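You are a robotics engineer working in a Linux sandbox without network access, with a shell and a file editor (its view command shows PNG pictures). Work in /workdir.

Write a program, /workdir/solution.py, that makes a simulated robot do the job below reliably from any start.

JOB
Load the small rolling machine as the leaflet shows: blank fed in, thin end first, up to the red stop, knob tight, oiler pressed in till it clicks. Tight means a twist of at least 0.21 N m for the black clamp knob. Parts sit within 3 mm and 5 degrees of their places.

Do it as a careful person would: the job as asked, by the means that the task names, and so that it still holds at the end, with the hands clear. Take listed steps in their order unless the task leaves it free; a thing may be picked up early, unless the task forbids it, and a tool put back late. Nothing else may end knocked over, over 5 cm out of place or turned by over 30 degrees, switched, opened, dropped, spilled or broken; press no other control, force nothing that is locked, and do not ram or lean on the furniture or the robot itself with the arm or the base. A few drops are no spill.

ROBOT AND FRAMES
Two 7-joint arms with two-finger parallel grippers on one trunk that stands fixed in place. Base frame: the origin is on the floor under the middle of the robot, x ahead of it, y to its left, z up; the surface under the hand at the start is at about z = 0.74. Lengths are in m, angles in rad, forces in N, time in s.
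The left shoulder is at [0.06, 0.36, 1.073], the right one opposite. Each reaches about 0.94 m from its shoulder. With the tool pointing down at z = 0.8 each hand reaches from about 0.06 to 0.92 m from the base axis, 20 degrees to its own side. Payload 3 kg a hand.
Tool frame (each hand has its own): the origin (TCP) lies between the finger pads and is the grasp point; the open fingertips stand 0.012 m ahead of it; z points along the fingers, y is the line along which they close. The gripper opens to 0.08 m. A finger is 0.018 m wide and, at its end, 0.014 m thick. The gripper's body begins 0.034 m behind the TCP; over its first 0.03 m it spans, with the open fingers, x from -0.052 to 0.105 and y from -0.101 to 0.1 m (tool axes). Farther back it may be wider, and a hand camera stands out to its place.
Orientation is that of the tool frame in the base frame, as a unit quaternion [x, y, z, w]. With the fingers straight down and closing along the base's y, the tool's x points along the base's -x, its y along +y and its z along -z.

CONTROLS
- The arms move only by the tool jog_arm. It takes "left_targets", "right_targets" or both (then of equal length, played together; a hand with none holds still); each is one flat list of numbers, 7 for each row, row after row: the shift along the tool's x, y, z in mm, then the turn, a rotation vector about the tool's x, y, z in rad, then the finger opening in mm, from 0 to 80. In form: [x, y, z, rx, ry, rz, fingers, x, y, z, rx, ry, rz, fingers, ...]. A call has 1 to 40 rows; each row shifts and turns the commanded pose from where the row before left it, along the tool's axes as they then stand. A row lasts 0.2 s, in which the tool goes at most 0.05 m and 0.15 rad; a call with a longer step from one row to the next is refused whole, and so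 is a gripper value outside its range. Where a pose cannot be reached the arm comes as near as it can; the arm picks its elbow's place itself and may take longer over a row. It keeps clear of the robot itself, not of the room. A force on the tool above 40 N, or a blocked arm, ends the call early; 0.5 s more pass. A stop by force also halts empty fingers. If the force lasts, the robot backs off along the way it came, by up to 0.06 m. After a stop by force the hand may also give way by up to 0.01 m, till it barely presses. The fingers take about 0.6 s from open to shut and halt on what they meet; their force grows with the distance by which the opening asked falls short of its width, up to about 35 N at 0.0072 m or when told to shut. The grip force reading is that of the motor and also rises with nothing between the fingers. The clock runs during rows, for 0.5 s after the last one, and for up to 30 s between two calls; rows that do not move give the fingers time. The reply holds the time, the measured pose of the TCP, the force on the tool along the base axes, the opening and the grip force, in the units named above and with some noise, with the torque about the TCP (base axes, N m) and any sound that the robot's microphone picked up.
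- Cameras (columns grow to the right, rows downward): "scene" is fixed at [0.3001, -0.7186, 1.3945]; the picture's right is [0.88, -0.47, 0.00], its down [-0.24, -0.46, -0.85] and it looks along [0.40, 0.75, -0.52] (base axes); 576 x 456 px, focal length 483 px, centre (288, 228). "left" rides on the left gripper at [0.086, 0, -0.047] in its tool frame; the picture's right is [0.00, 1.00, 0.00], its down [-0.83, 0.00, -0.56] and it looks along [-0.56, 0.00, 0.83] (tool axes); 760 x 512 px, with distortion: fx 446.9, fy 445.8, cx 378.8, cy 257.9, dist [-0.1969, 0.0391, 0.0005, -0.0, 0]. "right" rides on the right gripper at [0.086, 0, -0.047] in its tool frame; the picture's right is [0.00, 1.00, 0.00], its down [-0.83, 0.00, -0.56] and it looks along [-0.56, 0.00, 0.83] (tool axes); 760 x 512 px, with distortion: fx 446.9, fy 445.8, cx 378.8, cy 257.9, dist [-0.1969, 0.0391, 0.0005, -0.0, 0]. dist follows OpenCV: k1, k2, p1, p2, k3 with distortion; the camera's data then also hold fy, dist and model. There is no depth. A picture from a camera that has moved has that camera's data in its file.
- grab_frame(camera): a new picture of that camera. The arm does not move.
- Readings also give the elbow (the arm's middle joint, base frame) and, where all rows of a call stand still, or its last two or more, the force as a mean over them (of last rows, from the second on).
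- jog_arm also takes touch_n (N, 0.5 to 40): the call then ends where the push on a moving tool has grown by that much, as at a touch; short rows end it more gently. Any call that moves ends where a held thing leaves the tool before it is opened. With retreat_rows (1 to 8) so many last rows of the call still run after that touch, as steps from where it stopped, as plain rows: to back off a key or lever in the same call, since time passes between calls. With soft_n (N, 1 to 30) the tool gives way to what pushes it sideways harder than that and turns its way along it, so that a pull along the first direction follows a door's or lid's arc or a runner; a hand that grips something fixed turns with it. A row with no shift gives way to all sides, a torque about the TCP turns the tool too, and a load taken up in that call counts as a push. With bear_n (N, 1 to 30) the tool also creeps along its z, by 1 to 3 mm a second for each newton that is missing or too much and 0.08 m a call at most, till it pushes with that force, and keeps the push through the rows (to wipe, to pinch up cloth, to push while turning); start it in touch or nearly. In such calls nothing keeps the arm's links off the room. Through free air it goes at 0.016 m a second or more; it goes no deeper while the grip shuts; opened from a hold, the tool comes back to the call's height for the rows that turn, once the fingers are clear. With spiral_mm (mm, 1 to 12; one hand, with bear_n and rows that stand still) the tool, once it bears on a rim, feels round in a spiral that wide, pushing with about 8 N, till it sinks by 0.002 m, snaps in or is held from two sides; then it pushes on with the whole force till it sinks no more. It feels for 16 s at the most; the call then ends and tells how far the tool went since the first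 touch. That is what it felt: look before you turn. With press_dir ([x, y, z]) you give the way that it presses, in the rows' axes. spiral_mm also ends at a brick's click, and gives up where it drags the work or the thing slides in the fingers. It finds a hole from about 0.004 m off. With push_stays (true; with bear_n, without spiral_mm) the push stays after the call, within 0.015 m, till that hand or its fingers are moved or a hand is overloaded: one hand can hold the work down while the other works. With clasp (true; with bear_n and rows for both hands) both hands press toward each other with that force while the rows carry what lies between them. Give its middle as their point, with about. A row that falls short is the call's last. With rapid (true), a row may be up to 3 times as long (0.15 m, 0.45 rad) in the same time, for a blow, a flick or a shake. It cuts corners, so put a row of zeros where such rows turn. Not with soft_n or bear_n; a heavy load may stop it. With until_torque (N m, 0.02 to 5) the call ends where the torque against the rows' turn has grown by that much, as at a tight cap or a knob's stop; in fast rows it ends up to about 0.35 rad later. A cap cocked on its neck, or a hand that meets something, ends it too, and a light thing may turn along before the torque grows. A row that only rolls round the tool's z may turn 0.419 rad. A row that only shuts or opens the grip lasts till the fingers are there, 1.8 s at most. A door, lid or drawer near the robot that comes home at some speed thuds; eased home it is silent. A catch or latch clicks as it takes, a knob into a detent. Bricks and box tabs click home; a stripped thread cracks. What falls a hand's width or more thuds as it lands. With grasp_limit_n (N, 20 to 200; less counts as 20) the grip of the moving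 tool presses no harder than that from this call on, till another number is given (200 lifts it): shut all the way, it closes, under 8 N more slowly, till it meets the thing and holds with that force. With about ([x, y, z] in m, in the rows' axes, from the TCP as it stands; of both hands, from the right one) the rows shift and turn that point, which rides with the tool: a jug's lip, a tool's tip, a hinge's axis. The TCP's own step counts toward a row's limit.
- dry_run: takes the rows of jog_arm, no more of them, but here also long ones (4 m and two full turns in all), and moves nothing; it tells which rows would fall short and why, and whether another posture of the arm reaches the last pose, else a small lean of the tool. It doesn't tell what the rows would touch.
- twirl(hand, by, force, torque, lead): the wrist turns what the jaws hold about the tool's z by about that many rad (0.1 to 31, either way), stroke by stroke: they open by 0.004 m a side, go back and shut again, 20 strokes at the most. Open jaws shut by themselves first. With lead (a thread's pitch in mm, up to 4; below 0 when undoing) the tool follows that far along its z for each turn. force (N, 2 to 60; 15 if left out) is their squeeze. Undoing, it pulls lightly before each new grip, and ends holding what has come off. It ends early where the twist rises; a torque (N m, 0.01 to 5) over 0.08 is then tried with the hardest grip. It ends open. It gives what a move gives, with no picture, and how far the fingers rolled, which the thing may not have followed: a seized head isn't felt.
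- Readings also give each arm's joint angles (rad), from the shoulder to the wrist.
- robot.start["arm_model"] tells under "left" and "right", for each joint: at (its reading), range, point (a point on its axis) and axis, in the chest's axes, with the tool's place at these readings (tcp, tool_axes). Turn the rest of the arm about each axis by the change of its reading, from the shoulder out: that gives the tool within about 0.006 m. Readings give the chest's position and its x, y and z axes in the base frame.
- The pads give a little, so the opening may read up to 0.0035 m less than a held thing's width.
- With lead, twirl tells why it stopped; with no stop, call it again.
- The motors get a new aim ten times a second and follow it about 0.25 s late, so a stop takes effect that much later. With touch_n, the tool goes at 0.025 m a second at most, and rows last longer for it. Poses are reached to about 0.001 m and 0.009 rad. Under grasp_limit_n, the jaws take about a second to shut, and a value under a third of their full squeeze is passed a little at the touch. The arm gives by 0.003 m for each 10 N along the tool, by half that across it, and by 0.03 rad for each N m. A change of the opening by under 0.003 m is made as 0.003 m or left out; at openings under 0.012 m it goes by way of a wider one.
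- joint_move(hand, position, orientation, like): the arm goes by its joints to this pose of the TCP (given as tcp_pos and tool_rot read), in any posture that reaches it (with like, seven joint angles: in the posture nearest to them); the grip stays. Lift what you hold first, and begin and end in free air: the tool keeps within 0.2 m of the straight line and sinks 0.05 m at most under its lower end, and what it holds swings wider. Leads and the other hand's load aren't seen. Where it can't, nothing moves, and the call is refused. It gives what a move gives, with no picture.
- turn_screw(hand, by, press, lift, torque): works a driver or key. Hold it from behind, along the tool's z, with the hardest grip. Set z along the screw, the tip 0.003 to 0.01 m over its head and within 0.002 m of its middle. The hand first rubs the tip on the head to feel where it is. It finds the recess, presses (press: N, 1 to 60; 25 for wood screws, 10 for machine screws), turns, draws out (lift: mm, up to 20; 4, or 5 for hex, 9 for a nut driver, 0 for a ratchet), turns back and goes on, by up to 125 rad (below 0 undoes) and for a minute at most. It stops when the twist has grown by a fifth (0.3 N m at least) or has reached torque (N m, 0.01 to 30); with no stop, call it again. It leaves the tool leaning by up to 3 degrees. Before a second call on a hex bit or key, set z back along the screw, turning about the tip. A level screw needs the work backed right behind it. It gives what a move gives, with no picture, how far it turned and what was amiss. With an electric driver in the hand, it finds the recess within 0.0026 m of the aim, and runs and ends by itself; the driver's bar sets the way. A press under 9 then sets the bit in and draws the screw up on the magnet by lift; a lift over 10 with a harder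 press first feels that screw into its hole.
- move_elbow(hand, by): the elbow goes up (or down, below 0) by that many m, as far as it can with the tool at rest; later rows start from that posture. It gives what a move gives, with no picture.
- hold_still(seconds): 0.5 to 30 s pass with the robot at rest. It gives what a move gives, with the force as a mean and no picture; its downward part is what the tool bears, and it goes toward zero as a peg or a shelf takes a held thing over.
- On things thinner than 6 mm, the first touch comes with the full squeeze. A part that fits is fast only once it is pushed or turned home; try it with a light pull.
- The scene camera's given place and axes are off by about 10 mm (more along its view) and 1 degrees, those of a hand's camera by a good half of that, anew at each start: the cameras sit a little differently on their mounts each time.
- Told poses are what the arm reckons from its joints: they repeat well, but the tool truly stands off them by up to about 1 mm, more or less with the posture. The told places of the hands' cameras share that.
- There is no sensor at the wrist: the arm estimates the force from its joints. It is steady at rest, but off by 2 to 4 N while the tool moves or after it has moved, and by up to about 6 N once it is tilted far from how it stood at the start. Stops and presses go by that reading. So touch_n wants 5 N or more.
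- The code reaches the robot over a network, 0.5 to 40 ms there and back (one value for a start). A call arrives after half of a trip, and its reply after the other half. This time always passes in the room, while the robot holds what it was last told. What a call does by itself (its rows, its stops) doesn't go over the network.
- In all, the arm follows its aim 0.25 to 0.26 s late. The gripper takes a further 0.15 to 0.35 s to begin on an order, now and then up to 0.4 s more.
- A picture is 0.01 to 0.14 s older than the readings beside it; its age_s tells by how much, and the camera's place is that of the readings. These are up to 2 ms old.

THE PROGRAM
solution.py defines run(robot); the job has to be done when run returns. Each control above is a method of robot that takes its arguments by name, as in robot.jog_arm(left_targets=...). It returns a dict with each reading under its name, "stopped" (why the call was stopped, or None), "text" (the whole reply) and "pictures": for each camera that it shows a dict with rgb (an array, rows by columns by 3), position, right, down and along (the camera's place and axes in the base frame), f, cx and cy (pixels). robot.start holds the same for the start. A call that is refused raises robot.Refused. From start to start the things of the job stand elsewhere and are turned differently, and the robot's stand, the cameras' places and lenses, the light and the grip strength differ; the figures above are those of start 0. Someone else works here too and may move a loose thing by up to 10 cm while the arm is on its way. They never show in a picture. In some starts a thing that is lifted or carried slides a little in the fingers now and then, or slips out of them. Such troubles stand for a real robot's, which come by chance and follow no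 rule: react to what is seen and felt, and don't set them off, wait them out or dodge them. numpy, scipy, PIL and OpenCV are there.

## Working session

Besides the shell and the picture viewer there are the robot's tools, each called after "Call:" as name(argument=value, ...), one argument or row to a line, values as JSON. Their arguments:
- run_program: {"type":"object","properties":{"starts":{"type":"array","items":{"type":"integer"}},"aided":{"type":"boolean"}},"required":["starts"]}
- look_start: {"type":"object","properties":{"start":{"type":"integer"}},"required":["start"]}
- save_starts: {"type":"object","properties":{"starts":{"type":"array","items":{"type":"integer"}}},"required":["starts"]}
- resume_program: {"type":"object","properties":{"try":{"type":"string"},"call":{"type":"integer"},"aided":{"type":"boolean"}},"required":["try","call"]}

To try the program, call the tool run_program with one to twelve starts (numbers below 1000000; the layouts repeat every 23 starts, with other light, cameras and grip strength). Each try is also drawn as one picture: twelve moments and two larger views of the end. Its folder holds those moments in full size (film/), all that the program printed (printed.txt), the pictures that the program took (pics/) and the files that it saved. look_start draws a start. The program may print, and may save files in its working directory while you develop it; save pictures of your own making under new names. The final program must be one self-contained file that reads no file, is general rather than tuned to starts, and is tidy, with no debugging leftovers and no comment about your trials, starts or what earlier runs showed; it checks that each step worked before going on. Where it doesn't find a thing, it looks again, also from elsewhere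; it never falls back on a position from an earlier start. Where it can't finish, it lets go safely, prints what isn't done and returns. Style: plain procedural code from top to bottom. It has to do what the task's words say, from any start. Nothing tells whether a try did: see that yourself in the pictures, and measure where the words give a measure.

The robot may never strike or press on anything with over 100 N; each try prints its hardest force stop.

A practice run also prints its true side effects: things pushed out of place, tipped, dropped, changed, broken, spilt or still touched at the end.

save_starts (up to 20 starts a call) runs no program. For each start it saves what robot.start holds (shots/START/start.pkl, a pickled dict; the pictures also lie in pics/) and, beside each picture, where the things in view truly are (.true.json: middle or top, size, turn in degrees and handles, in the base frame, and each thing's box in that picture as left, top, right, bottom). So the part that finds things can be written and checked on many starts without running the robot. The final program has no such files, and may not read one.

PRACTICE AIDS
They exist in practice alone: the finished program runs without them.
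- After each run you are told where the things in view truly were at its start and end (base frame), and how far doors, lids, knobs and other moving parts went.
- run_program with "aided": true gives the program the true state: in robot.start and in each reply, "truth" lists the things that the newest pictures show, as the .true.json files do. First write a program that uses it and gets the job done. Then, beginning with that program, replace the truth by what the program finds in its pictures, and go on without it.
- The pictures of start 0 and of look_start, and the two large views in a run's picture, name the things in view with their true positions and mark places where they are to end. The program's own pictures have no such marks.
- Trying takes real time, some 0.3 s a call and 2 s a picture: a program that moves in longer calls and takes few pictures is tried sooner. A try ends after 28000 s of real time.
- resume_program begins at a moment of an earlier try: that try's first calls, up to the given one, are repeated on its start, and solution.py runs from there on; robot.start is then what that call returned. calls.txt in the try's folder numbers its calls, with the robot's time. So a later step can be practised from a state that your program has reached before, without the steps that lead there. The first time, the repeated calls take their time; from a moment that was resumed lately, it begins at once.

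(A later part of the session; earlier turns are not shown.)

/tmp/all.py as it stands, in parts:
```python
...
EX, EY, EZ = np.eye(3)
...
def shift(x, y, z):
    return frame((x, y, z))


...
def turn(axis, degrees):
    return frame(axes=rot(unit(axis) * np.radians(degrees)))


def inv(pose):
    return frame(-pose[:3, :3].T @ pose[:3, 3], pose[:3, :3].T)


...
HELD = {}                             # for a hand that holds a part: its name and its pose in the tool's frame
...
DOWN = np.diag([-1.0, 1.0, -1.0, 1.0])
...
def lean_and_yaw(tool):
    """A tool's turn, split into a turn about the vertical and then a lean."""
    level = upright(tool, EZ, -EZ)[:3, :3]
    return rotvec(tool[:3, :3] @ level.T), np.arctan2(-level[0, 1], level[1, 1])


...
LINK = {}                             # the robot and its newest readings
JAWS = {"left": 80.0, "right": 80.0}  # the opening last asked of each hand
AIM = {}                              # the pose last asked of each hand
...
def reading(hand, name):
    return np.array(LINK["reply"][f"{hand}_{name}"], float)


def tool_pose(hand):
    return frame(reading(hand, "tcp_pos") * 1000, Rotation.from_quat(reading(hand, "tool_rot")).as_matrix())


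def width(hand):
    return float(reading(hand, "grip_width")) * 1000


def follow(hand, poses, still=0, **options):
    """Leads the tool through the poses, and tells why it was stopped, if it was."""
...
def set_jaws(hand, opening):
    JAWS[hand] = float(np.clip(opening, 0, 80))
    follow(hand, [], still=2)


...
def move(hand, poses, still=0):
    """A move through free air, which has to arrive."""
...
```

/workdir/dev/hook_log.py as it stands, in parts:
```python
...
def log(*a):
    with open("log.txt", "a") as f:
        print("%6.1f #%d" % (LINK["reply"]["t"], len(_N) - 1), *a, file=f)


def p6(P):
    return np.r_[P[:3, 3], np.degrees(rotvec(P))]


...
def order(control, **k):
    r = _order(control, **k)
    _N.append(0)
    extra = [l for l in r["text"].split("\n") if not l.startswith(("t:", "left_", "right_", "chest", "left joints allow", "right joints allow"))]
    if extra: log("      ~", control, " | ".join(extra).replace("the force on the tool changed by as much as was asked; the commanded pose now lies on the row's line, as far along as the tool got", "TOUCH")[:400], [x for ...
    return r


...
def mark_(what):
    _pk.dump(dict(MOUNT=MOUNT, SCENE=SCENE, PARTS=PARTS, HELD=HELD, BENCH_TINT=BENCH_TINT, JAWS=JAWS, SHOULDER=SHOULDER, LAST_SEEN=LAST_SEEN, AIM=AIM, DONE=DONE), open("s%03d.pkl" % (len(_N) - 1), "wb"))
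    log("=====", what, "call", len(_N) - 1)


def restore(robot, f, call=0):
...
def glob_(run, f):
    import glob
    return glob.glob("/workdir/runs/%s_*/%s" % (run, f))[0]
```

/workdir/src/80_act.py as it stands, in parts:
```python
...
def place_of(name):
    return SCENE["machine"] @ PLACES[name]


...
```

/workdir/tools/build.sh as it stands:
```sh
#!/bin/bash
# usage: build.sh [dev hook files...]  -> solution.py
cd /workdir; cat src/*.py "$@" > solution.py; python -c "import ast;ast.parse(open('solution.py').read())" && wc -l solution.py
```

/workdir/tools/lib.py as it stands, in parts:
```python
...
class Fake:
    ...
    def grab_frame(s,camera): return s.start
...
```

```bash
cd /workdir && cat > dev/hook_b.py <<'E'


def run(robot):
    restore(robot, glob_("019", "s182.pkl"), 194)
    hand = "right"
    AIM[hand] = tool_pose(hand)
    def tell(tag):
        log(tag, p6(inv(place_of("knob")) @ tool_pose(hand))[:3], "%.1f" % np.degrees(lean_and_yaw(tool_pose(hand))[1]), reading(hand, "force"), reading(hand, "torque"), width(hand), LINK["reply"]["stopped"])
    del HELD[hand]
    JAWS[hand] = 0
    follow(hand, [], still=2); tell("a")
    c = tool_pose(hand)[:3, 3].copy()
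    def at(yaw, z): return shift(c[0], c[1], z) @ turn(EZ, yaw) @ DOWN
    z = c[2]; yaw = np.degrees(lean_and_yaw(tool_pose(hand))[1])
    for k in range(12):
        set_jaws(hand, 44)
        follow(hand, [at(a, z) for a in np.linspace(yaw, 165, 33)[1:]], still=1)
        set_jaws(hand, 0); tell("grip")
        st = follow(hand, [at(a, z - (165 - a) / 360 * 1.25) for a in np.linspace(165, -75, 33)[1:]], still=2, until_torque=0.25)
        tell("stroke")
        yaw = np.degrees(lean_and_yaw(tool_pose(hand))[1]); yaw = yaw + 360 * (yaw < -100)
        z -= (165 - yaw) / 360 * 1.25
        if st: break
    mark_("seated")
    for k in range(14):
        yaw -= 4
        follow(hand, [at(yaw, z)], still=3); tell("more")
    set_jaws(hand, 44); tell("open")
E
tools/build.sh dev/hook_log.py dev/hook_b.py
```

```text
1857 solution.py
```

Call:
resume_program(
  try="runs/019_start6",
  call=194,
)

```text
start 6: the program ran to its end; ended at 431 s after 28 calls; force stops 0; side effects: none; picture: runs/020_start6/film.png
truly, at the start (base frame, m): green vee rest middle [0.573, -0.009, 0.769], turned 11.0 degrees; green vee rest middle [0.534, 0.13, 0.769], turned -75.0 degrees; red depth stop middle [0.571, 0.181, 0.796], turned -93.0 degrees; bronze guide bush middle [0.597, -0.141, 0.756], turned -30.0 degrees; short steel blank middle [0.685, -0.22, 0.766], turned -90.0 degrees; blue pusher block middle [0.611, -0.401, 0.774], turned 21.0 degrees; clear die guard middle [0.775, -0.489, 0.803], turned -51.0 degrees; black clamp knob middle [0.574, -0.246, 0.752], turned 99.0 degrees; brass drip oiler middle [0.576, -0.314, 0.752], turned 73.0 degrees
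truly, at the end (base frame, m): green vee rest middle [0.785, -0.101, 0.785], turned 90.0 degrees; green vee rest middle [0.785, -0.197, 0.785], turned -90.0 degrees; red depth stop middle [0.785, 0.088, 0.812], turned -89.0 degrees; bronze guide bush middle [0.785, -0.013, 0.81], turned -90.0 degrees; short steel blank middle [0.785, -0.072, 0.81], turned -90.0 degrees; blue pusher block middle [0.796, -0.249, 0.79], turned -90.0 degrees; clear die guard middle [0.775, -0.489, 0.803], turned -51.0 degrees; black clamp knob middle [0.808, -0.258, 0.84], turned -75.0 degrees; brass drip oiler middle [0.576, -0.314, 0.752], turned 73.0 degrees; leaflet middle [1.072, -0.199, 0.873], turned -97.0 degrees
```

```bash
cd /workdir && tools/lg 020 "" 260
```

```text
 355.7 #195 a [0.04 0.2 24.47] -74.7 [-0.9 3.7 1.] [0.03 -0.06 -0.02] 32.5 None
 365.4 #198 grip [0.54 -0.5 24.07] 164.9 [0.2 3.2 -1.9] [-0.02 -0.19 0.05] 32.5 None
 372.8 #199 stroke [0.04 0.1 23.27] -75.5 [-0.5 2.5 0.] [0.4 0.05 0.06] 32.5 None
 383.0 #202 grip [-0.06 -0.1 24.17] 164.9 [0. 0.4 -0.1] [0.32 0. -0.04] 32.5 None
 390.4 #203 stroke [0.24 -0.4 23.47] -75.6 [0.6 3.8 -0.4] [0.03 -0.23 -0.08] 32.5 None
 400.6 #206 grip [0.04 -0.3 24.27] 164.8 [0. 3.1 0.4] [0.06 0.07 -0.1] 32.2 None
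 411.0 #207 ~ jog_arm stopped in row 32 (right hand): the torque grew by the amount asked; the commanded pose is now the measured one []
 411.0 #207 stroke [0.14 -0.1 23.27] -65.5 [-0.2 0.3 -1.4] [0.25 0.13 0.13] 32.2 stopped in row 32 (right hand): the torque grew by the amount asked; the commanded pose is now the measured one
 411.0 #207 ===== seated call 207
 412.3 #208 more [0.14 -0.1 23.27] -69.6 [-1. 0.9 1.7] [0.07 0.02 0.09] 32.2 None
 413.6 #209 more [0.14 -0.1 23.27] -73.5 [0.2 1.1 3.] [0. 0.04 0.14] 32.2 None
 415.0 #210 more [0.14 -0.1 23.27] -77.2 [1.1 -0.9 2.3] [0.21 0.07 0.1] 32.2 None
 416.3 #211 more [0.14 -0.1 23.27] -81.5 [-1. 0.9 1.8] [0.07 -0.05 0.09] 32.2 None
 417.6 #212 more [0.14 -0.1 23.27] -85.7 [-1.3 0.2 2.5] [0.13 -0.09 0.09] 32.2 None
 418.9 #213 more [0.14 -0.1 23.27] -89.5 [0.4 0.3 2.4] [0.08 0.08 0.04] 32.2 None
 420.2 #214 more [0.14 -0.1 23.17] -93.5 [-0.3 0.8 2.] [0.04 0.04 -0.01] 32.2 None
 421.5 #215 more [0.14 -0.1 23.17] -97.5 [0.4 -0.5 3.6] [0.1 0.09 0.01] 32.2 None
 422.9 #216 more [0.14 -0.1 23.17] -101.4 [0. -0.1 2.9] [0.12 0.07 -0.05] 32.2 None
 424.2 #217 more [0.14 -0.1 23.17] -105.5 [0.3 0.2 3.7] [0.11 0.1 -0.03] 32.2 None
 425.5 #218 more [0.14 -0.1 23.17] -109.7 [1.5 -0.9 2.] [0.18 0.17 -0.05] 32.2 None
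 426.8 #219 more [0.14 -0.1 23.17] -113.7 [-0.3 -0.7 3.] [0.27 -0.02 -0.03] 32.2 None
 428.1 #220 more [0.14 -0.1 23.17] -117.3 [-1.4 0.7 3.1] [0.16 -0.05 -0.01] 32.2 None
 429.4 #221 more [0.14 -0.1 23.07] -121.4 [-0.9 0.4 3.1] [0.21 0.01 0.09] 32.2 None
 430.5 #222 open [0.14 -0.2 22.17] -121.4 [-0.1 0.4 -1.3] [0.11 0.06 0.07] 44.3 None
```

```bash
cd /workdir && cat > dev/hook_b.py <<'E'


def run(robot):
    restore(robot, glob_("020", "s207.pkl"), 222)
    hand = "right"
    AIM[hand] = tool_pose(hand)
    def tell(tag):
        log(tag, p6(inv(place_of("knob")) @ tool_pose(hand))[:3], "%.1f" % np.degrees(lean_and_yaw(tool_pose(hand))[1]), reading(hand, "force"), reading(hand, "torque"), width(hand), LINK["reply"]["stopped"])
    JAWS[hand] = 44
    c = tool_pose(hand)[:3, 3].copy()
    def at(yaw, z): return shift(c[0], c[1], z) @ turn(EZ, yaw) @ DOWN
    z = c[2] - 1; yaw = np.degrees(lean_and_yaw(tool_pose(hand))[1])
    for k in range(8):
        move(hand, [at(a, z) for a in np.linspace(yaw, 165, 38)[1:]], still=1)
        set_jaws(hand, 0); tell("grip")
        st = follow(hand, [at(a, z) for a in np.linspace(165, -75, 33)[1:]], still=2, until_torque=0.45)
        tell("stroke")
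        yaw = np.degrees(lean_and_yaw(tool_pose(hand))[1]); yaw = yaw + 360 * (yaw < -100)
        z -= (165 - yaw) / 360 * 1.25
        if st: break
        set_jaws(hand, 44); tell("open")
    mark_("seated")
    for k in range(8):
        yaw -= 4
        follow(hand, [at(yaw, z)], still=3); tell("more")
    set_jaws(hand, 44); tell("open")
E
tools/build.sh dev/hook_log.py dev/hook_b.py
```

```text
1855 solution.py
```

Call:
resume_program(
  try="runs/020_start6",
  call=222,
)

```text
start 6: the program ran to its end; ended at 553 s after 32 calls; force stops 0; side effects: none; picture: runs/021_start6/film.png
truly, at the start (base frame, m): green vee rest middle [0.573, -0.009, 0.769], turned 11.0 degrees; green vee rest middle [0.534, 0.13, 0.769], turned -75.0 degrees; red depth stop middle [0.571, 0.181, 0.796], turned -93.0 degrees; bronze guide bush middle [0.597, -0.141, 0.756], turned -30.0 degrees; short steel blank middle [0.685, -0.22, 0.766], turned -90.0 degrees; blue pusher block middle [0.611, -0.401, 0.774], turned 21.0 degrees; clear die guard middle [0.775, -0.489, 0.803], turned -51.0 degrees; black clamp knob middle [0.574, -0.246, 0.752], turned 99.0 degrees; brass drip oiler middle [0.576, -0.314, 0.752], turned 73.0 degrees
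truly, at the end (base frame, m): green vee rest middle [0.785, -0.101, 0.785], turned 90.0 degrees; green vee rest middle [0.785, -0.197, 0.785], turned -90.0 degrees; red depth stop middle [0.785, 0.088, 0.812], turned -89.0 degrees; bronze guide bush middle [0.785, -0.013, 0.81], turned -90.0 degrees; short steel blank middle [0.785, -0.072, 0.81], turned -90.0 degrees; blue pusher block middle [0.796, -0.249, 0.79], turned -90.0 degrees; clear die guard middle [0.775, -0.489, 0.803], turned -51.0 degrees; black clamp knob middle [0.808, -0.258, 0.836], turned 60.0 degrees; brass drip oiler middle [0.576, -0.314, 0.752], turned 73.0 degrees; leaflet middle [1.072, -0.199, 0.873], turned -97.0 degrees
```

```bash
cd /workdir && tools/lg 021 "" 200
```

```text
 440.5 #224 grip [-0.06 -0.2 21.07] 164.9 [-0.7 1.1 0.5] [-0.03 -0.04 -0.01] 32.2 None
 448.6 #225 stroke [0.54 -0.5 20.07] -75.2 [1.2 -0.9 0.1] [0.19 0.09 -0.1] 32.2 None
 450.4 #226 open [0.24 -0.6 21.17] -75.2 [0.1 -0.5 -0.7] [0.18 0.01 0.01] 44.0 None
 459.9 #228 grip [-0.06 -0.2 20.07] 164.8 [-0.6 0.3 -1.6] [-0.1 0.01 0.] 32.2 None
 467.9 #229 stroke [0.04 -0.4 19.47] -75.3 [0.3 -0.1 -1.9] [0.08 -0.01 -0.11] 31.9 None
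 469.8 #230 open [0.24 -0.2 20.37] -75.3 [-0.9 -0.6 0.3] [0.2 -0.07 0.01] 44.0 None
 479.2 #232 grip [-0.06 -0.2 19.57] 164.6 [-0.3 -0.8 0.] [0.09 0.04 -0.05] 32.2 None
 487.3 #233 stroke [0.24 -0.6 18.97] -75.0 [0.4 -1.6 -4.2] [0.1 0. -0.01] 32.2 None
 489.4 #234 open [0.04 -0.2 19.67] -75.6 [-1.2 0.1 -0.3] [0.13 -0.06 0.04] 44.0 None
 498.8 #236 grip [-0.16 0.1 19.07] 164.7 [-1.3 -1.3 0.] [0.2 -0.05 -0.06] 32.2 None
 506.1 #237 stroke [0.34 -0.6 18.27] -75.4 [-0.3 -2.8 -2.] [0.13 0.04 -0.02] 32.2 None
 507.5 #238 open [0.14 0.4 19.37] -75.4 [-0.4 -0.4 0.4] [0.15 0.04 0.01] 44.0 None
 516.9 #240 grip [-0.16 -0.1 17.57] 164.6 [1. -0.2 0.1] [0.08 0.23 -0.1] 32.2 None
 525.8 #241 stroke [0.14 -0.5 17.07] -75.0 [0.4 -3.4 -3.] [0.25 0.1 0.04] 31.9 None
 527.8 #242 open [0.14 -0.7 17.87] -75.0 [0.3 -1.3 -0.5] [0.27 0.16 0.02] 44.0 None
 537.8 #244 grip [-0.16 -0.2 17.37] 165.1 [-1.2 0.9 -0.1] [-0.06 -0.14 0.03] 32.2 None
 541.2 #245 ~ jog_arm stopped in row 14 (right hand): the torque grew by the amount asked; the commanded pose is now the measured one []
 541.2 #245 stroke [0.24 0. 17.07] 67.2 [3.2 0.6 0.1] [0.12 -0.24 -0.34] 32.2 stopped in row 14 (right hand): the torque grew by the amount asked; the commanded pose is now the measured one
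 541.2 #245 ===== seated call 245
 542.6 #246 more [0.24 0. 17.07] 64.0 [4. 0.4 -2.4] [0.22 0.53 0.03] 32.2 None
 543.9 #247 more [-0.26 -0.7 16.87] 60.0 [-3. -0.9 2.6] [0.17 -0.14 0.44] 32.2 None
 545.2 #248 more [0.34 0.1 16.77] 56.1 [4.3 1.2 0.9] [-0.2 -0.12 0.26] 32.2 None
 546.5 #249 more [0.24 0.1 16.77] 52.1 [-2.1 -0.5 2.3] [0.32 0.16 0.66] 32.2 None
 547.8 #250 more [0.24 0. 16.67] 48.2 [-1. 0. 1.3] [0.23 -0.12 0.55] 32.5 None
 549.1 #251 more [-0.26 -0.4 16.87] 43.8 [-3.7 -1.9 1.5] [0.53 0.36 0.11] 32.5 None
 550.4 #252 more [0.44 -0.2 16.57] 39.9 [3.3 -0.1 0.9] [0.48 0.47 0.03] 32.2 None
 551.8 #253 more [-0.16 -0.3 16.67] 35.7 [-4.5 -1.1 1.] [0.38 -0.09 0.42] 32.2 None
 553.1 #254 open [-0.16 -0.3 16.67] 35.3 [-0.1 -0.7 -0.5] [0.2 0.02 -0.02] 44.3 None
```

```bash
cd /workdir && cat > dev/hook_b.py <<'E'


def run(robot):
    restore(robot, glob_("021", "s245.pkl"), 254)
    hand = "right"
    AIM[hand] = tool_pose(hand)
    def tell(tag):
        log(tag, p6(inv(place_of("knob")) @ tool_pose(hand))[:3], "%.1f" % np.degrees(lean_and_yaw(tool_pose(hand))[1]), reading(hand, "force"), reading(hand, "torque"), width(hand), LINK["reply"]["stopped"])
    JAWS[hand] = 44
    c = tool_pose(hand)[:3, 3].copy()
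    def at(yaw, z): return shift(c[0], c[1], z) @ turn(EZ, yaw) @ DOWN
    z = c[2]; yaw = np.degrees(lean_and_yaw(tool_pose(hand))[1])
    r = robot.grab_frame(camera=hand)
    log([t for t in r["truth"] if "knob" in t["name"]] if isinstance(r["truth"], list) else r["truth"])
    for lim in (0.5, 0.7, 0.9, 1.2):
        move(hand, [at(a, z) for a in np.linspace(yaw, 60, 10)[1:]], still=1)
        set_jaws(hand, 0); tell("grip")
        st = follow(hand, [at(a, z) for a in np.linspace(60, 20, 21)[1:]], until_torque=lim)
        tell("stroke %.1f" % lim)
        set_jaws(hand, 44); tell("open")
        yaw = np.degrees(lean_and_yaw(tool_pose(hand))[1])
        r = robot.grab_frame(camera=hand)
        log([(t["yaw"], t["centre"]) for t in r["truth"] if "knob" in t["name"]])
    order("twirl", hand=hand, by=1.5, force=35, torque=0.35, lead=1.25); tell("twirl")
E
tools/build.sh dev/hook_log.py dev/hook_b.py
```

```text
1853 solution.py
```

Call:
resume_program(
  try="runs/021_start6",
  call=254,
  aided=true,
)

```text
start 6: the program ran to its end; ended at 613 s after 22 calls; force stops 0; side effects: none; picture: runs/022_start6/film.png
truly, at the start (base frame, m): green vee rest middle [0.573, -0.009, 0.769], turned 11.0 degrees; green vee rest middle [0.534, 0.13, 0.769], turned -75.0 degrees; red depth stop middle [0.571, 0.181, 0.796], turned -93.0 degrees; bronze guide bush middle [0.597, -0.141, 0.756], turned -30.0 degrees; short steel blank middle [0.685, -0.22, 0.766], turned -90.0 degrees; blue pusher block middle [0.611, -0.401, 0.774], turned 21.0 degrees; clear die guard middle [0.775, -0.489, 0.803], turned -51.0 degrees; black clamp knob middle [0.574, -0.246, 0.752], turned 99.0 degrees; brass drip oiler middle [0.576, -0.314, 0.752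], turned 73.0 degrees
truly, at the end (base frame, m): green vee rest middle [0.785, -0.101, 0.785], turned 90.0 degrees; green vee rest middle [0.785, -0.197, 0.785], turned -90.0 degrees; red depth stop middle [0.785, 0.088, 0.812], turned -89.0 degrees; bronze guide bush middle [0.785, -0.013, 0.81], turned -90.0 degrees; short steel blank middle [0.785, -0.072, 0.81], turned -90.0 degrees; blue pusher block middle [0.796, -0.249, 0.79], turned -90.0 degrees; clear die guard middle [0.775, -0.489, 0.803], turned -51.0 degrees; black clamp knob middle [0.808, -0.258, 0.836], turned 53.0 degrees; brass drip oiler middle [0.576, -0.314, 0.752], turned 73.0 degrees; leaflet middle [1.072, -0.199, 0.873], turned -97.0 degrees
```

```bash
cd /workdir && tools/lg 022 "" 700
```

```text
 553.1 #254 [{'name': 'black clamp knob', 'centre': [0.808, -0.258, 0.836], 'size': [0.033, 0.033, 0.024], 'yaw': 60.0, 'tilt': 0, 'foot_top_z': [0.824, 0.848]}]
 557.5 #256 grip [0.14 -0.2 16.57] 60.3 [-1.3 2.1 0.9] [-0.24 -0.53 0.13] 32.2 None
 563.8 #257 ~ jog_arm stopped in row 16 (right hand): the torque grew by the amount asked; the commanded pose is now the measured one []
 563.8 #257 stroke 0.5 [0.34 -0.1 16.67] 30.7 [-1.7 -0.9 1.1] [0.68 0.02 0.03] 32.2 stopped in row 16 (right hand): the torque grew by the amount asked; the commanded pose is now the measured one
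 564.9 #258 open [0.34 -0.1 16.57] 31.3 [-1.2 -0.2 -0.1] [0.25 -0.09 0.] 44.0 None
 564.9 #258 [(58.0, [0.808, -0.258, 0.836])]
 568.5 #260 grip [-0.16 -0.7 16.77] 60.3 [0.7 1.6 0.3] [-0.15 -0.39 0.11] 31.9 None
 575.8 #261 stroke 0.7 [0.14 -0.2 16.77] 21.6 [1.3 -0.4 -1.] [0.08 0.08 0.52] 32.2 None
 577.1 #262 open [0.04 -0.2 16.77] 20.4 [0.7 0.7 -0.8] [-0.01 0.1 -0.01] 44.3 None
 577.1 #262 [(56.0, [0.808, -0.258, 0.836])]
 581.3 #264 grip [0.04 -0.4 17.17] 60.3 [0.9 -0.6 -1.3] [-0.05 -0.32 0.2] 32.2 None
 588.2 #265 stroke 0.9 [-0.66 -0.5 17.17] 21.4 [-0.8 -1.3 -0.7] [0.29 0.27 0.26] 31.9 None
 589.5 #266 open [-0.66 -0.5 17.17] 20.3 [-0.2 -0.5 -0.1] [0.2 0.16 0.01] 44.0 None
 589.5 #266 [(54.0, [0.808, -0.258, 0.836])]
 593.4 #268 grip [-0.06 -0.6 17.07] 60.2 [5.5 -0.1 -0.8] [-0.06 -0.29 -0.14] 32.2 None
 599.5 #269 stroke 1.2 [-0.36 -0.4 17.17] 21.4 [0.6 0. 0.1] [-0.08 0.03 0.55] 32.2 None
 600.6 #270 open [-0.36 -0.3 17.17] 20.4 [-0.3 0.7 -1.] [0.07 0.09 0.08] 44.0 None
 600.6 #270 [(52.0, [0.808, -0.258, 0.836])]
 613.2 #271 ~ twirl fingers rolled: 0.017 | strokes: 2 | stopped: the twist at the wrist rose to the torque asked for ['fingers rolled', 'strokes']
 613.2 #271 twirl [-0.16 -0.3 17.17] 19.7 [0.6 -0.8 -0.4] [0.3 0.11 0.12] 49.3 the twist at the wrist rose to the torque asked for
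```

```bash
cd /workdir && wc -l src/*.py dev/*.py tools/* && cat src/10_geom.py src/20_models.py
```

```text
   197 src/10_geom.py
   118 src/20_models.py
   273 src/30_see.py
   149 src/40_room.py
   167 src/50_move.py
   171 src/60_find.py
   176 src/70_plan.py
   306 src/80_act.py
   204 src/90_job.py
    68 dev/base0.py
    34 dev/hook_a.py
    24 dev/hook_b.py
    68 dev/hook_log.py
     6 dev/hook_r.py
     9 dev/hook_survey.py
     3 tools/build.sh
    67 tools/bundle.py
    10 tools/cal19.pkl
    12 tools/cals.pkl
    18 tools/close.py
    38 tools/dims.py
     4 tools/lg
    99 tools/lib.py
    14 tools/mont.py
     3 tools/parts19.pkl
     8 tools/pk.py
    45 tools/shape.py
    14 tools/test_find.py
    27 tools/test_plan.py
    96 tools/tri.py
  2428 total
import cv2
import numpy as np
from scipy import ndimage
from scipy.spatial import ConvexHull
from scipy.spatial.transform import Rotation

# ---------------------------------------------------------------- poses (4 x 4, lengths in mm)

EX, EY, EZ = np.eye(3)


def unit(v):
    return np.asarray(v, float) / np.linalg.norm(v)


def frame(place=(0, 0, 0), axes=np.eye(3)):
    pose = np.eye(4)
    pose[:3, :3], pose[:3, 3] = axes, place
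    return pose


def shift(x, y, z):
    return frame((x, y, z))


def rot(vector):
    return cv2.Rodrigues(np.asarray(vector, float).copy())[0]


def rotvec(axes):
    return Rotation.from_matrix(axes[:3, :3]).as_rotvec()


def turn(axis, degrees):
    return frame(axes=rot(unit(axis) * np.radians(degrees)))


def inv(pose):
    return frame(-pose[:3, :3].T @ pose[:3, 3], pose[:3, :3].T)


def carry(pose, points):
    return np.asarray(points, float) @ pose[:3, :3].T + pose[:3, 3]


def nudged(pose, step):
    """The pose after a shift and a turn (six numbers) in its own axes."""
    return pose @ frame(step[:3], rot(step[3:]))


def raised(pose, by):
    return shift(0, 0, by) @ pose


def angle_between(a, b):
    return np.degrees(np.arccos(np.clip(unit(a) @ unit(b), -1, 1)))


def upright(pose, own_axis, direction):
    """The pose turned about its origin, by the least angle, till its own axis has that direction."""
    now = pose[:3, :3] @ own_axis
    axis = np.cross(now, direction)
    if np.linalg.norm(axis) < 1e-9:
        return pose.copy()
    return frame(pose[:3, 3], turn(axis, angle_between(now, direction))[:3, :3] @ pose[:3, :3])


# ---------------------------------------------------------------- shapes made of convex solids

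def solid(corners, fitted=True):
    """A convex solid. The edges of a fitted one are looked for in the pictures."""
    corners = np.asarray(corners, float)
    hull = ConvexHull(corners)
    edges = []
    for i, triangle in enumerate(hull.simplices):
        for k, j in enumerate(hull.neighbors[i]):
            a, b = hull.equations[i, :3], hull.equations[j, :3]
            if fitted and j > i and a @ b < 0.99999:
                edges.append((*corners[np.delete(triangle, k)], a, b))
    first = np.unique(hull.equations.round(4) + 0.0, axis=0, return_index=True)[1]
    return {"corners": corners, "planes": hull.equations[first], "edges": edges,
            "triangles": corners[hull.simplices], "middle": corners.mean(0), "clear": False, "dull": False,
            "radius": np.linalg.norm(corners - corners.mean(0), axis=1).max() + 2}


def dull(part):
    """A solid whose faces look alike, so that only its outline shows."""
    return {**part, "dull": True}


def block(x0, x1, y0, y1, z0, z1, fitted=True):
    return solid([(x, y, z) for x in (x0, x1) for y in (y0, y1) for z in (z0, z1)], fitted)


def prism(outline, y0, y1, fitted=True):
    """An outline in x and z, drawn out along y."""
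    return solid([(x, y, z) for x, z in outline for y in (y0, y1)], fitted)


def ring(centre, axis, radius, count=24):
    u = unit(np.cross(axis, EX if abs(axis[0]) < 0.9 else EY))
    angles = np.arange(count) * 2 * np.pi / count
    return centre + radius * (np.outer(np.cos(angles), u) + np.outer(np.sin(angles), np.cross(axis, u)))


def lathe(origin, axis, profile, fitted=True, count=24):
    """A turned solid; the profile lists (distance along the axis, radius)."""
    return solid(np.vstack([ring(np.add(origin, axis * s), axis, r, count) for s, r in profile]), fitted)


def vee(x, half, notch, apex, y0, y1, z0, z1, fitted=True):
    """The two halves of a block with a V notch along y."""
    return [prism([(x, z0), (x + s * half, z0), (x + s * half, z1), (x + s * notch, z1), (x, apex)], y0, y1, fitted)
            for s in (-1, 1)]


def mark(points, normal):
    """A closed line on a face: the rim of a pocket, a hole or a screw head."""
    points = np.asarray(points, float)
    return [(a, b, normal, normal) for a, b in zip(points, np.roll(points, -1, 0))]


def pocket(x, y, z, dx, dy):
    return mark([(x + a * dx / 2, y + b * dy / 2, z) for a, b in ((-1, -1), (1, -1), (1, 1), (-1, 1))], EZ)


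def hole(centre, axis, radius):
    return mark(ring(np.array(centre, float), axis, radius, 16), axis)


def depth_in(model, points):
    """How deep each point lies in the model's solids; below 0 outside them."""
    over = points @ model["planes"][:, :3].T + model["planes"][:, 3]
    return -np.maximum.reduceat(over, model["firsts"], axis=1).min(1)


def make_model(solids, marks=(), spacing=2.0):
    """Gathers solids into one rigid thing, with points spread along its edges and over its faces."""
    model = {"solids": solids, "planes": np.vstack([s["planes"] for s in solids]),
             "firsts": np.cumsum([0] + [len(s["planes"]) for s in solids[:-1]]),
             "corners": np.vstack([s["corners"] for s in solids]), "slack": 0.4}
    low, high = model["corners"].min(0), model["corners"].max(0)
    model["middle"], model["radius"] = (low + high) / 2, np.linalg.norm(high - low) / 2
    rows = [np.zeros((0, 13))]
    for source, edges in enumerate([s["edges"] for s in solids] + list(marks)):
        for a, b, n1, n2 in edges:
            count = max(1, round(np.linalg.norm(b - a) / spacing))
            at = a + np.outer((np.arange(count) + 0.5) / count, b - a)
            rows.append(np.hstack([at, np.tile([*unit(b - a), *n1, *n2, source], (count, 1))]))
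    rows = np.vstack(rows)
    at, n1, n2 = rows[:, :3], rows[:, 6:9], rows[:, 9:12]
    cosine = (n1 * n2).sum(1, keepdims=True)
    bend = np.maximum(np.sqrt(np.maximum(1 - cosine ** 2, 0)), 1e-6)
    keep = depth_in(model, at) < 0.2
    for a, b in ((n1, n2), (n2, n1)):
        beyond = at + 0.4 * (b - a * cosine) / bend
        flush = (depth_in(model, beyond - 0.05 * a) > 0) & (depth_in(model, beyond + 0.05 * a) < 0)
        keep &= ~flush | (bend[:, 0] < 0.01)
    rows = rows[keep]
    outline_only = np.isin(rows[:, 12], [i for i, part in enumerate(solids) if part["dull"]])
    model.update(at=rows[:, :3], way=rows[:, 3:6], n1=rows[:, 6:9], n2=rows[:, 9:12], source=rows[:, 12],
                 sharp=((cosine[:, 0] < 0.85) | (bend[:, 0] < 0.01))[keep] & ~outline_only)
    return model


def skin(solids, spacing):
    """Points spread over the faces of some solids."""
    points = []
    for a, b, c in np.vstack([s["triangles"] for s in solids]):
        n = int(np.ceil(max(np.linalg.norm(b - a), np.linalg.norm(c - a), np.linalg.norm(c - b)) / spacing * 1.5))
        u, v = np.nonzero(np.add.outer(np.arange(n + 1), np.arange(n + 1)) <= n)
        points.append(a + np.outer(u / n, b - a) + np.outer(v / n, c - a))
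    points = np.vstack(points)
    return points[np.unique(np.round(points / spacing), axis=0, return_index=True)[1]]


def hidden_by(model, pose, points, eye):
    """Which points the model hides from the eye."""
    back = inv(pose)
    points, eye = carry(back, points), carry(back, eye)
    rays = points - eye
    length = np.linalg.norm(rays, axis=1)
    hidden = np.zeros(len(points), bool)
    for part in model["solids"]:
        to_middle = part["middle"] - eye
        along = rays @ to_middle / length
        near = np.nonzero((to_middle @ to_middle - along ** 2 < part["radius"] ** 2) & ~hidden
                          & (along - part["radius"] < length))[0]
        if len(near) and not part["clear"]:
            rate = rays[near] @ part["planes"][:, :3].T
            rate[np.abs(rate) < 1e-9] = 1e-9
            meet = -(part["planes"][:, :3] @ eye + part["planes"][:, 3] + model["slack"]) / rate
            enter = np.where(rate < 0, meet, 0).max(1)
            hidden[near] = np.maximum(enter, 0) < np.where(rate > 0, meet, 1).min(1).clip(max=1)
    return hidden


# ---------------------------------------------------------------- the things of the job
# The machine's frame lies on the bench top; its y is the way in which the blank is fed.

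AXIS_Z, FLOOR_Z = 70.0, 16.0          # heights of the feed axis and of all pockets' floors
RAIL_Z, PLATE_Z = 22.0, 28.0
REST_YS = (-102.0, -198.0)
STUD = np.array([23.0, -258.0, 92.0])
SOCKET = np.array([0.0, -7.0, 109.4])
STOP_Y, GUARD_Y, HOLDER_Y, PUSHER_X = 88.0, 44.0, -20.0, 11.0

MACHINE = make_model([
    block(-35, 48, -301, -22, 0, FLOOR_Z, False),
    block(-33.5, 47.1, -300.1, -23, FLOOR_Z, RAIL_Z, False),
    block(-98, 98, -22, 210, 0, FLOOR_Z, False),
    block(-96, 96, -23.8, 115.8, FLOOR_Z, PLATE_Z),
    block(-90, 90, 118, 208, FLOOR_Z, 118, False),
    dull(block(-93.7, 93.2, 115, 209.3, 117.6, 122.6)),
    block(-26, 26, HOLDER_Y, 6.1, PLATE_Z, 100.2),
    lathe(SOCKET, EZ, [(-9.2, 8), (0, 8)]),
    lathe(STUD, EZ, [(-76, 3.9), (0, 3.9)]),
    *[lathe((x, 0, AXIS_Z), EY, profile, False, 12) for x in (-42, 42)
      for profile in ([(25, 37), (65, 37)], [(65, 10), (110, 10)], [(109, 19), (118, 19)], [(17, 16), (25, 16)])],
    dull(block(-122, -78, -370.3, -70, 0.4, 4)),
    *vee(-100, 17, 13, 16, -143, -127, 4, 29, False), *vee(-100, 17, 13, 16, -313, -297, 4, 29, False),
    dull(block(-181.1, -128.9, 16.2, 128.1, 0.4, 4)),
    lathe((-155, 38, 0), EZ, [(4, 10.6), (15.5, 10.6)]),
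    *vee(-155, 22, 18, 8, 100, 123, 4, 26, False),
], [
    mark([(-33.5, -24, RAIL_Z), (-33.5, -300.1, RAIL_Z), (47.1, -300.1, RAIL_Z), (47.1, -24, RAIL_Z)], EZ)[:3],
    *[pocket(0, y, RAIL_Z, 40.8, 24.8) for y in REST_YS], pocket(PUSHER_X, STUD[1], RAIL_Z, 50.8, 36.8),
    pocket(0, STOP_Y, PLATE_Z, 20.8, 20.8), *[pocket(x, GUARD_Y, PLATE_Z, 5.9, 57.4) for x in (-86.5, 86.5)],
    hole(SOCKET, EZ, 4.4), hole((0, HOLDER_Y, AXIS_Z), -EY, 14.5),
    *[hole((x, y, PLATE_Z + 0.3), EZ, 4.5) for x in (-84, 84) for y in (-10, 102)],
], 3.0)


# Each part's z is its axis or its upright; standing parts have their origin under the foot.
def turned(*profiles):
    return [lathe((0, 0, 0), EZ, profile) for profile in profiles]


def footed(outline, half, chamfer):
    """A prism along y whose foot is chamfered; the outline lists (x, z), and x = 0 is a cut through the part."""
    foot = [(x - np.sign(x) * chamfer, side * (half - chamfer), 0) for x, z in outline if z == 0 for side in (-1, 1)]
    return solid(foot + [(x, side * half, max(z, chamfer)) for x, z in outline for side in (-1, 1)])


def lobes(profile):
    """A grip with six lobes, as three pairs; the profile lists (height, mean radius)."""
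    angles = np.array([-38, -30, -15, -7.5, 0, 7.5, 15, 30, 38])
    bulge = np.where(np.abs(angles) > 30, 0.85, 1 + 0.077 * np.cos(np.radians(6 * angles)))
    return [solid([turn(EZ, a + pair + side)[:3, 0] * radius * b + EZ * z
                   for z, radius in profile for a, b in zip(angles, bulge) for side in (0, 180)]) for pair in (0, 60, 120)]


MODELS = {
    "rest": make_model([footed([(0, 0), (s * 20, 0), (s * 20, 57), (s * 13.3, 57), (0, 43.9)], 11.95, 1.3) for s in (-1, 1)]),
    "stop": make_model([footed([(-9.8, 0), (9.8, 0), (9.8, 88), (-9.8, 88)], 9.8, 2)]
                       + turned([(88, 9), (92, 13), (109.9, 13), (112, 11.1)])),
    "bush": make_model(turned([(-12, 16.9), (0, 16.9)], [(0, 13), (24.7, 13), (26.2, 11.5)]), [hole((0, 0, -12), -EZ, 11.5)]),
    "blank": make_model(turned([(-150, 6), (-149, 7.05), (126.1, 7.05), (130, 4.4)], [(130, 4.4), (149.1, 4.4), (150, 3.5)])),
    "pusher": make_model([footed([(-25.1, 0), (25.1, 0), (25.1, 68), (-25.1, 68)], 18.05, 1.3),
                          lathe((-11, 0, 54), EY, [(18, 7), (31.1, 7), (34.8, 5.1)])], [hole((12, 0, 68), EZ, 4.8)]),
    "knob": make_model(turned([(0, 8.5), (10, 8.5)]) + lobes([(10, 15.85), (20.8, 15.85), (24, 13.1)])),
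    "oiler": make_model(turned([(0, 2.9), (0.8, 3.7), (9.1, 3.7)], [(9.1, 8), (14.2, 8)], [(14.2, 8), (17.1, 12), (20.2, 12)],
                               [(20.2, 11.85), (40.3, 11.85)], [(40.3, 12), (43.4, 12), (46, 4)])),
    "guard": make_model([lathe((0, y, 103), EX, [(-89.1, 2), (89.1, 2)], count=12) for y in (-26, 26)]
                        + turned([(102, 6.7), (109, 6.7)], [(109, 6.7), (112, 11.9), (124.3, 12), (126, 10.5)])
                        + [{**pane, "clear": True} for pane in (block(-89.1, -84.1, -27.6, 27.6, 0, 102),
                                                                block(84.1, 89.1, -27.6, 27.6, 0, 102),
                                                                block(-89, 89, -27.6, 27.6, 98, 102, False))]),
}

# Each part's colour, with the solids that have it, and into how many like sectors it falls about its z.
PAINT = {"rest": ("green", [0, 1]), "stop": ("red", [0, 1]), "bush": ("gold", [0, 1]), "blank": ("grey", [0, 1]),
         "pusher": ("blue", [0]), "knob": ("black", [1, 2, 3]), "oiler": ("gold", [0, 1, 2, 3, 4]), "guard": ("gold", [0, 1, 3])}
SECTORS = {"rest": 2, "stop": 4, "bush": 36, "blank": 36, "pusher": 1, "knob": 6, "oiler": 36, "guard": 2}

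# The ways in which each part can lie, as turns from its upright; the first is how it is laid out.
STANCES = {"rest": [(EX, 0), (EX, 90), (EY, 90), (EX, 180)], "stop": [(EX, 0), (EX, 88), (EX, 180)],
           "bush": [(EX, 99), (EX, 0), (EX, 180)], "blank": [(EX, 90)],
           "pusher": [(EX, 0), (EX, 90), (EY, 90), (EY, -90), (EX, 180), (EX, -65)],
           "knob": [(EX, 0), (EX, 180), (EX, 52)], "oiler": [(EX, 90), (EX, 180)], "guard": [(EX, 0), (EX, 90)]}
STEADY = {"rest": STANCES["rest"][:3], "stop": STANCES["stop"][:2], "pusher": STANCES["pusher"][:4], "bush": STANCES["bush"][:2],
          "knob": STANCES["knob"][:1] + STANCES["knob"][2:], "oiler": STANCES["oiler"][:1],
          "blank": STANCES["blank"], "guard": STANCES["guard"][:1]}

# Where each part belongs, in the machine's frame and in the leaflet's order.
PLACES = {"front rest": shift(0, REST_YS[0], FLOOR_Z), "rear rest": shift(0, REST_YS[1], FLOOR_Z),
          "stop": shift(0, STOP_Y, FLOOR_Z), "bush": shift(0, HOLDER_Y, AXIS_Z) @ turn(EX, -90),
          "blank": shift(0, STOP_Y - 160, AXIS_Z) @ turn(EX, -90), "pusher": shift(PUSHER_X, STUD[1], FLOOR_Z),
          "knob": shift(*STUD[:2], FLOOR_Z + 68), "oiler": shift(*(SOCKET - 9 * EZ)), "guard": shift(0, GUARD_Y, FLOOR_Z)}

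LEAFLET = make_model([prism([(0, 0), (0, 3), (189, 265), (193, 265), (193, 0)], -210, 210)], spacing=5.0)

# The hand in the tool's frame, and one finger with its pad on the plane y = 0.
HAND = make_model([
    solid([(x * a, y * b, z) for a in (-1, 1) for b in (-1, 1)
           for x, y, z in ((17, 95, -34), (20, 101, -42), (21, 102, -100), (32, 32, -98), (16, 100, -126))], False),
    block(-52, -20, -17, 17, -83, -45, False),
    prism([(74, -56), (94, -44), (107, -66), (88, -80)], -14, 14, False),
    prism([(86, -58), (90, -70), (28, -100), (24, -88)], -6, 6, False),
    lathe((0, 0, 0), EZ, [(-150, 78), (-106, 78)], False, 12),
])
FINGER = make_model([
    block(-9, 9, 0, 14, -6, 12, False),
    solid([(x * a, y, z) for a in (-1, 1)
           for x, y, z in ((9, 0, -6), (9, 14, 0), (10.5, 8, -22), (10.5, 26, -20), (10.5, 8, -34), (10.5, 26.5, -34))], False),
])
FINGER["slack"] = -1.5


# The sharp edges of each finger's black pad, on the side that the camera sees.
PAD_EDGES = [((8.65, 9.5, -4), (8.65, 9.5, 7)), ((-6, 7.8, -6.35), (6, 7.8, -6.35)),
             ((8.55, 3, 9.8), (8.55, 7, 9.8)), ((-8.8, 3, -5.6), (-8.8, 7, -5.6))]
PADS = [make_model([block(-1, 1, 4, 5, 0, 1, False)],
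                   [[(*np.multiply(edge, (side, 1, 1)), *[unit((side, 0, -1))] * 2) for edge in PAD_EDGES]], 1.0)
        for side in (1, -1)]
```

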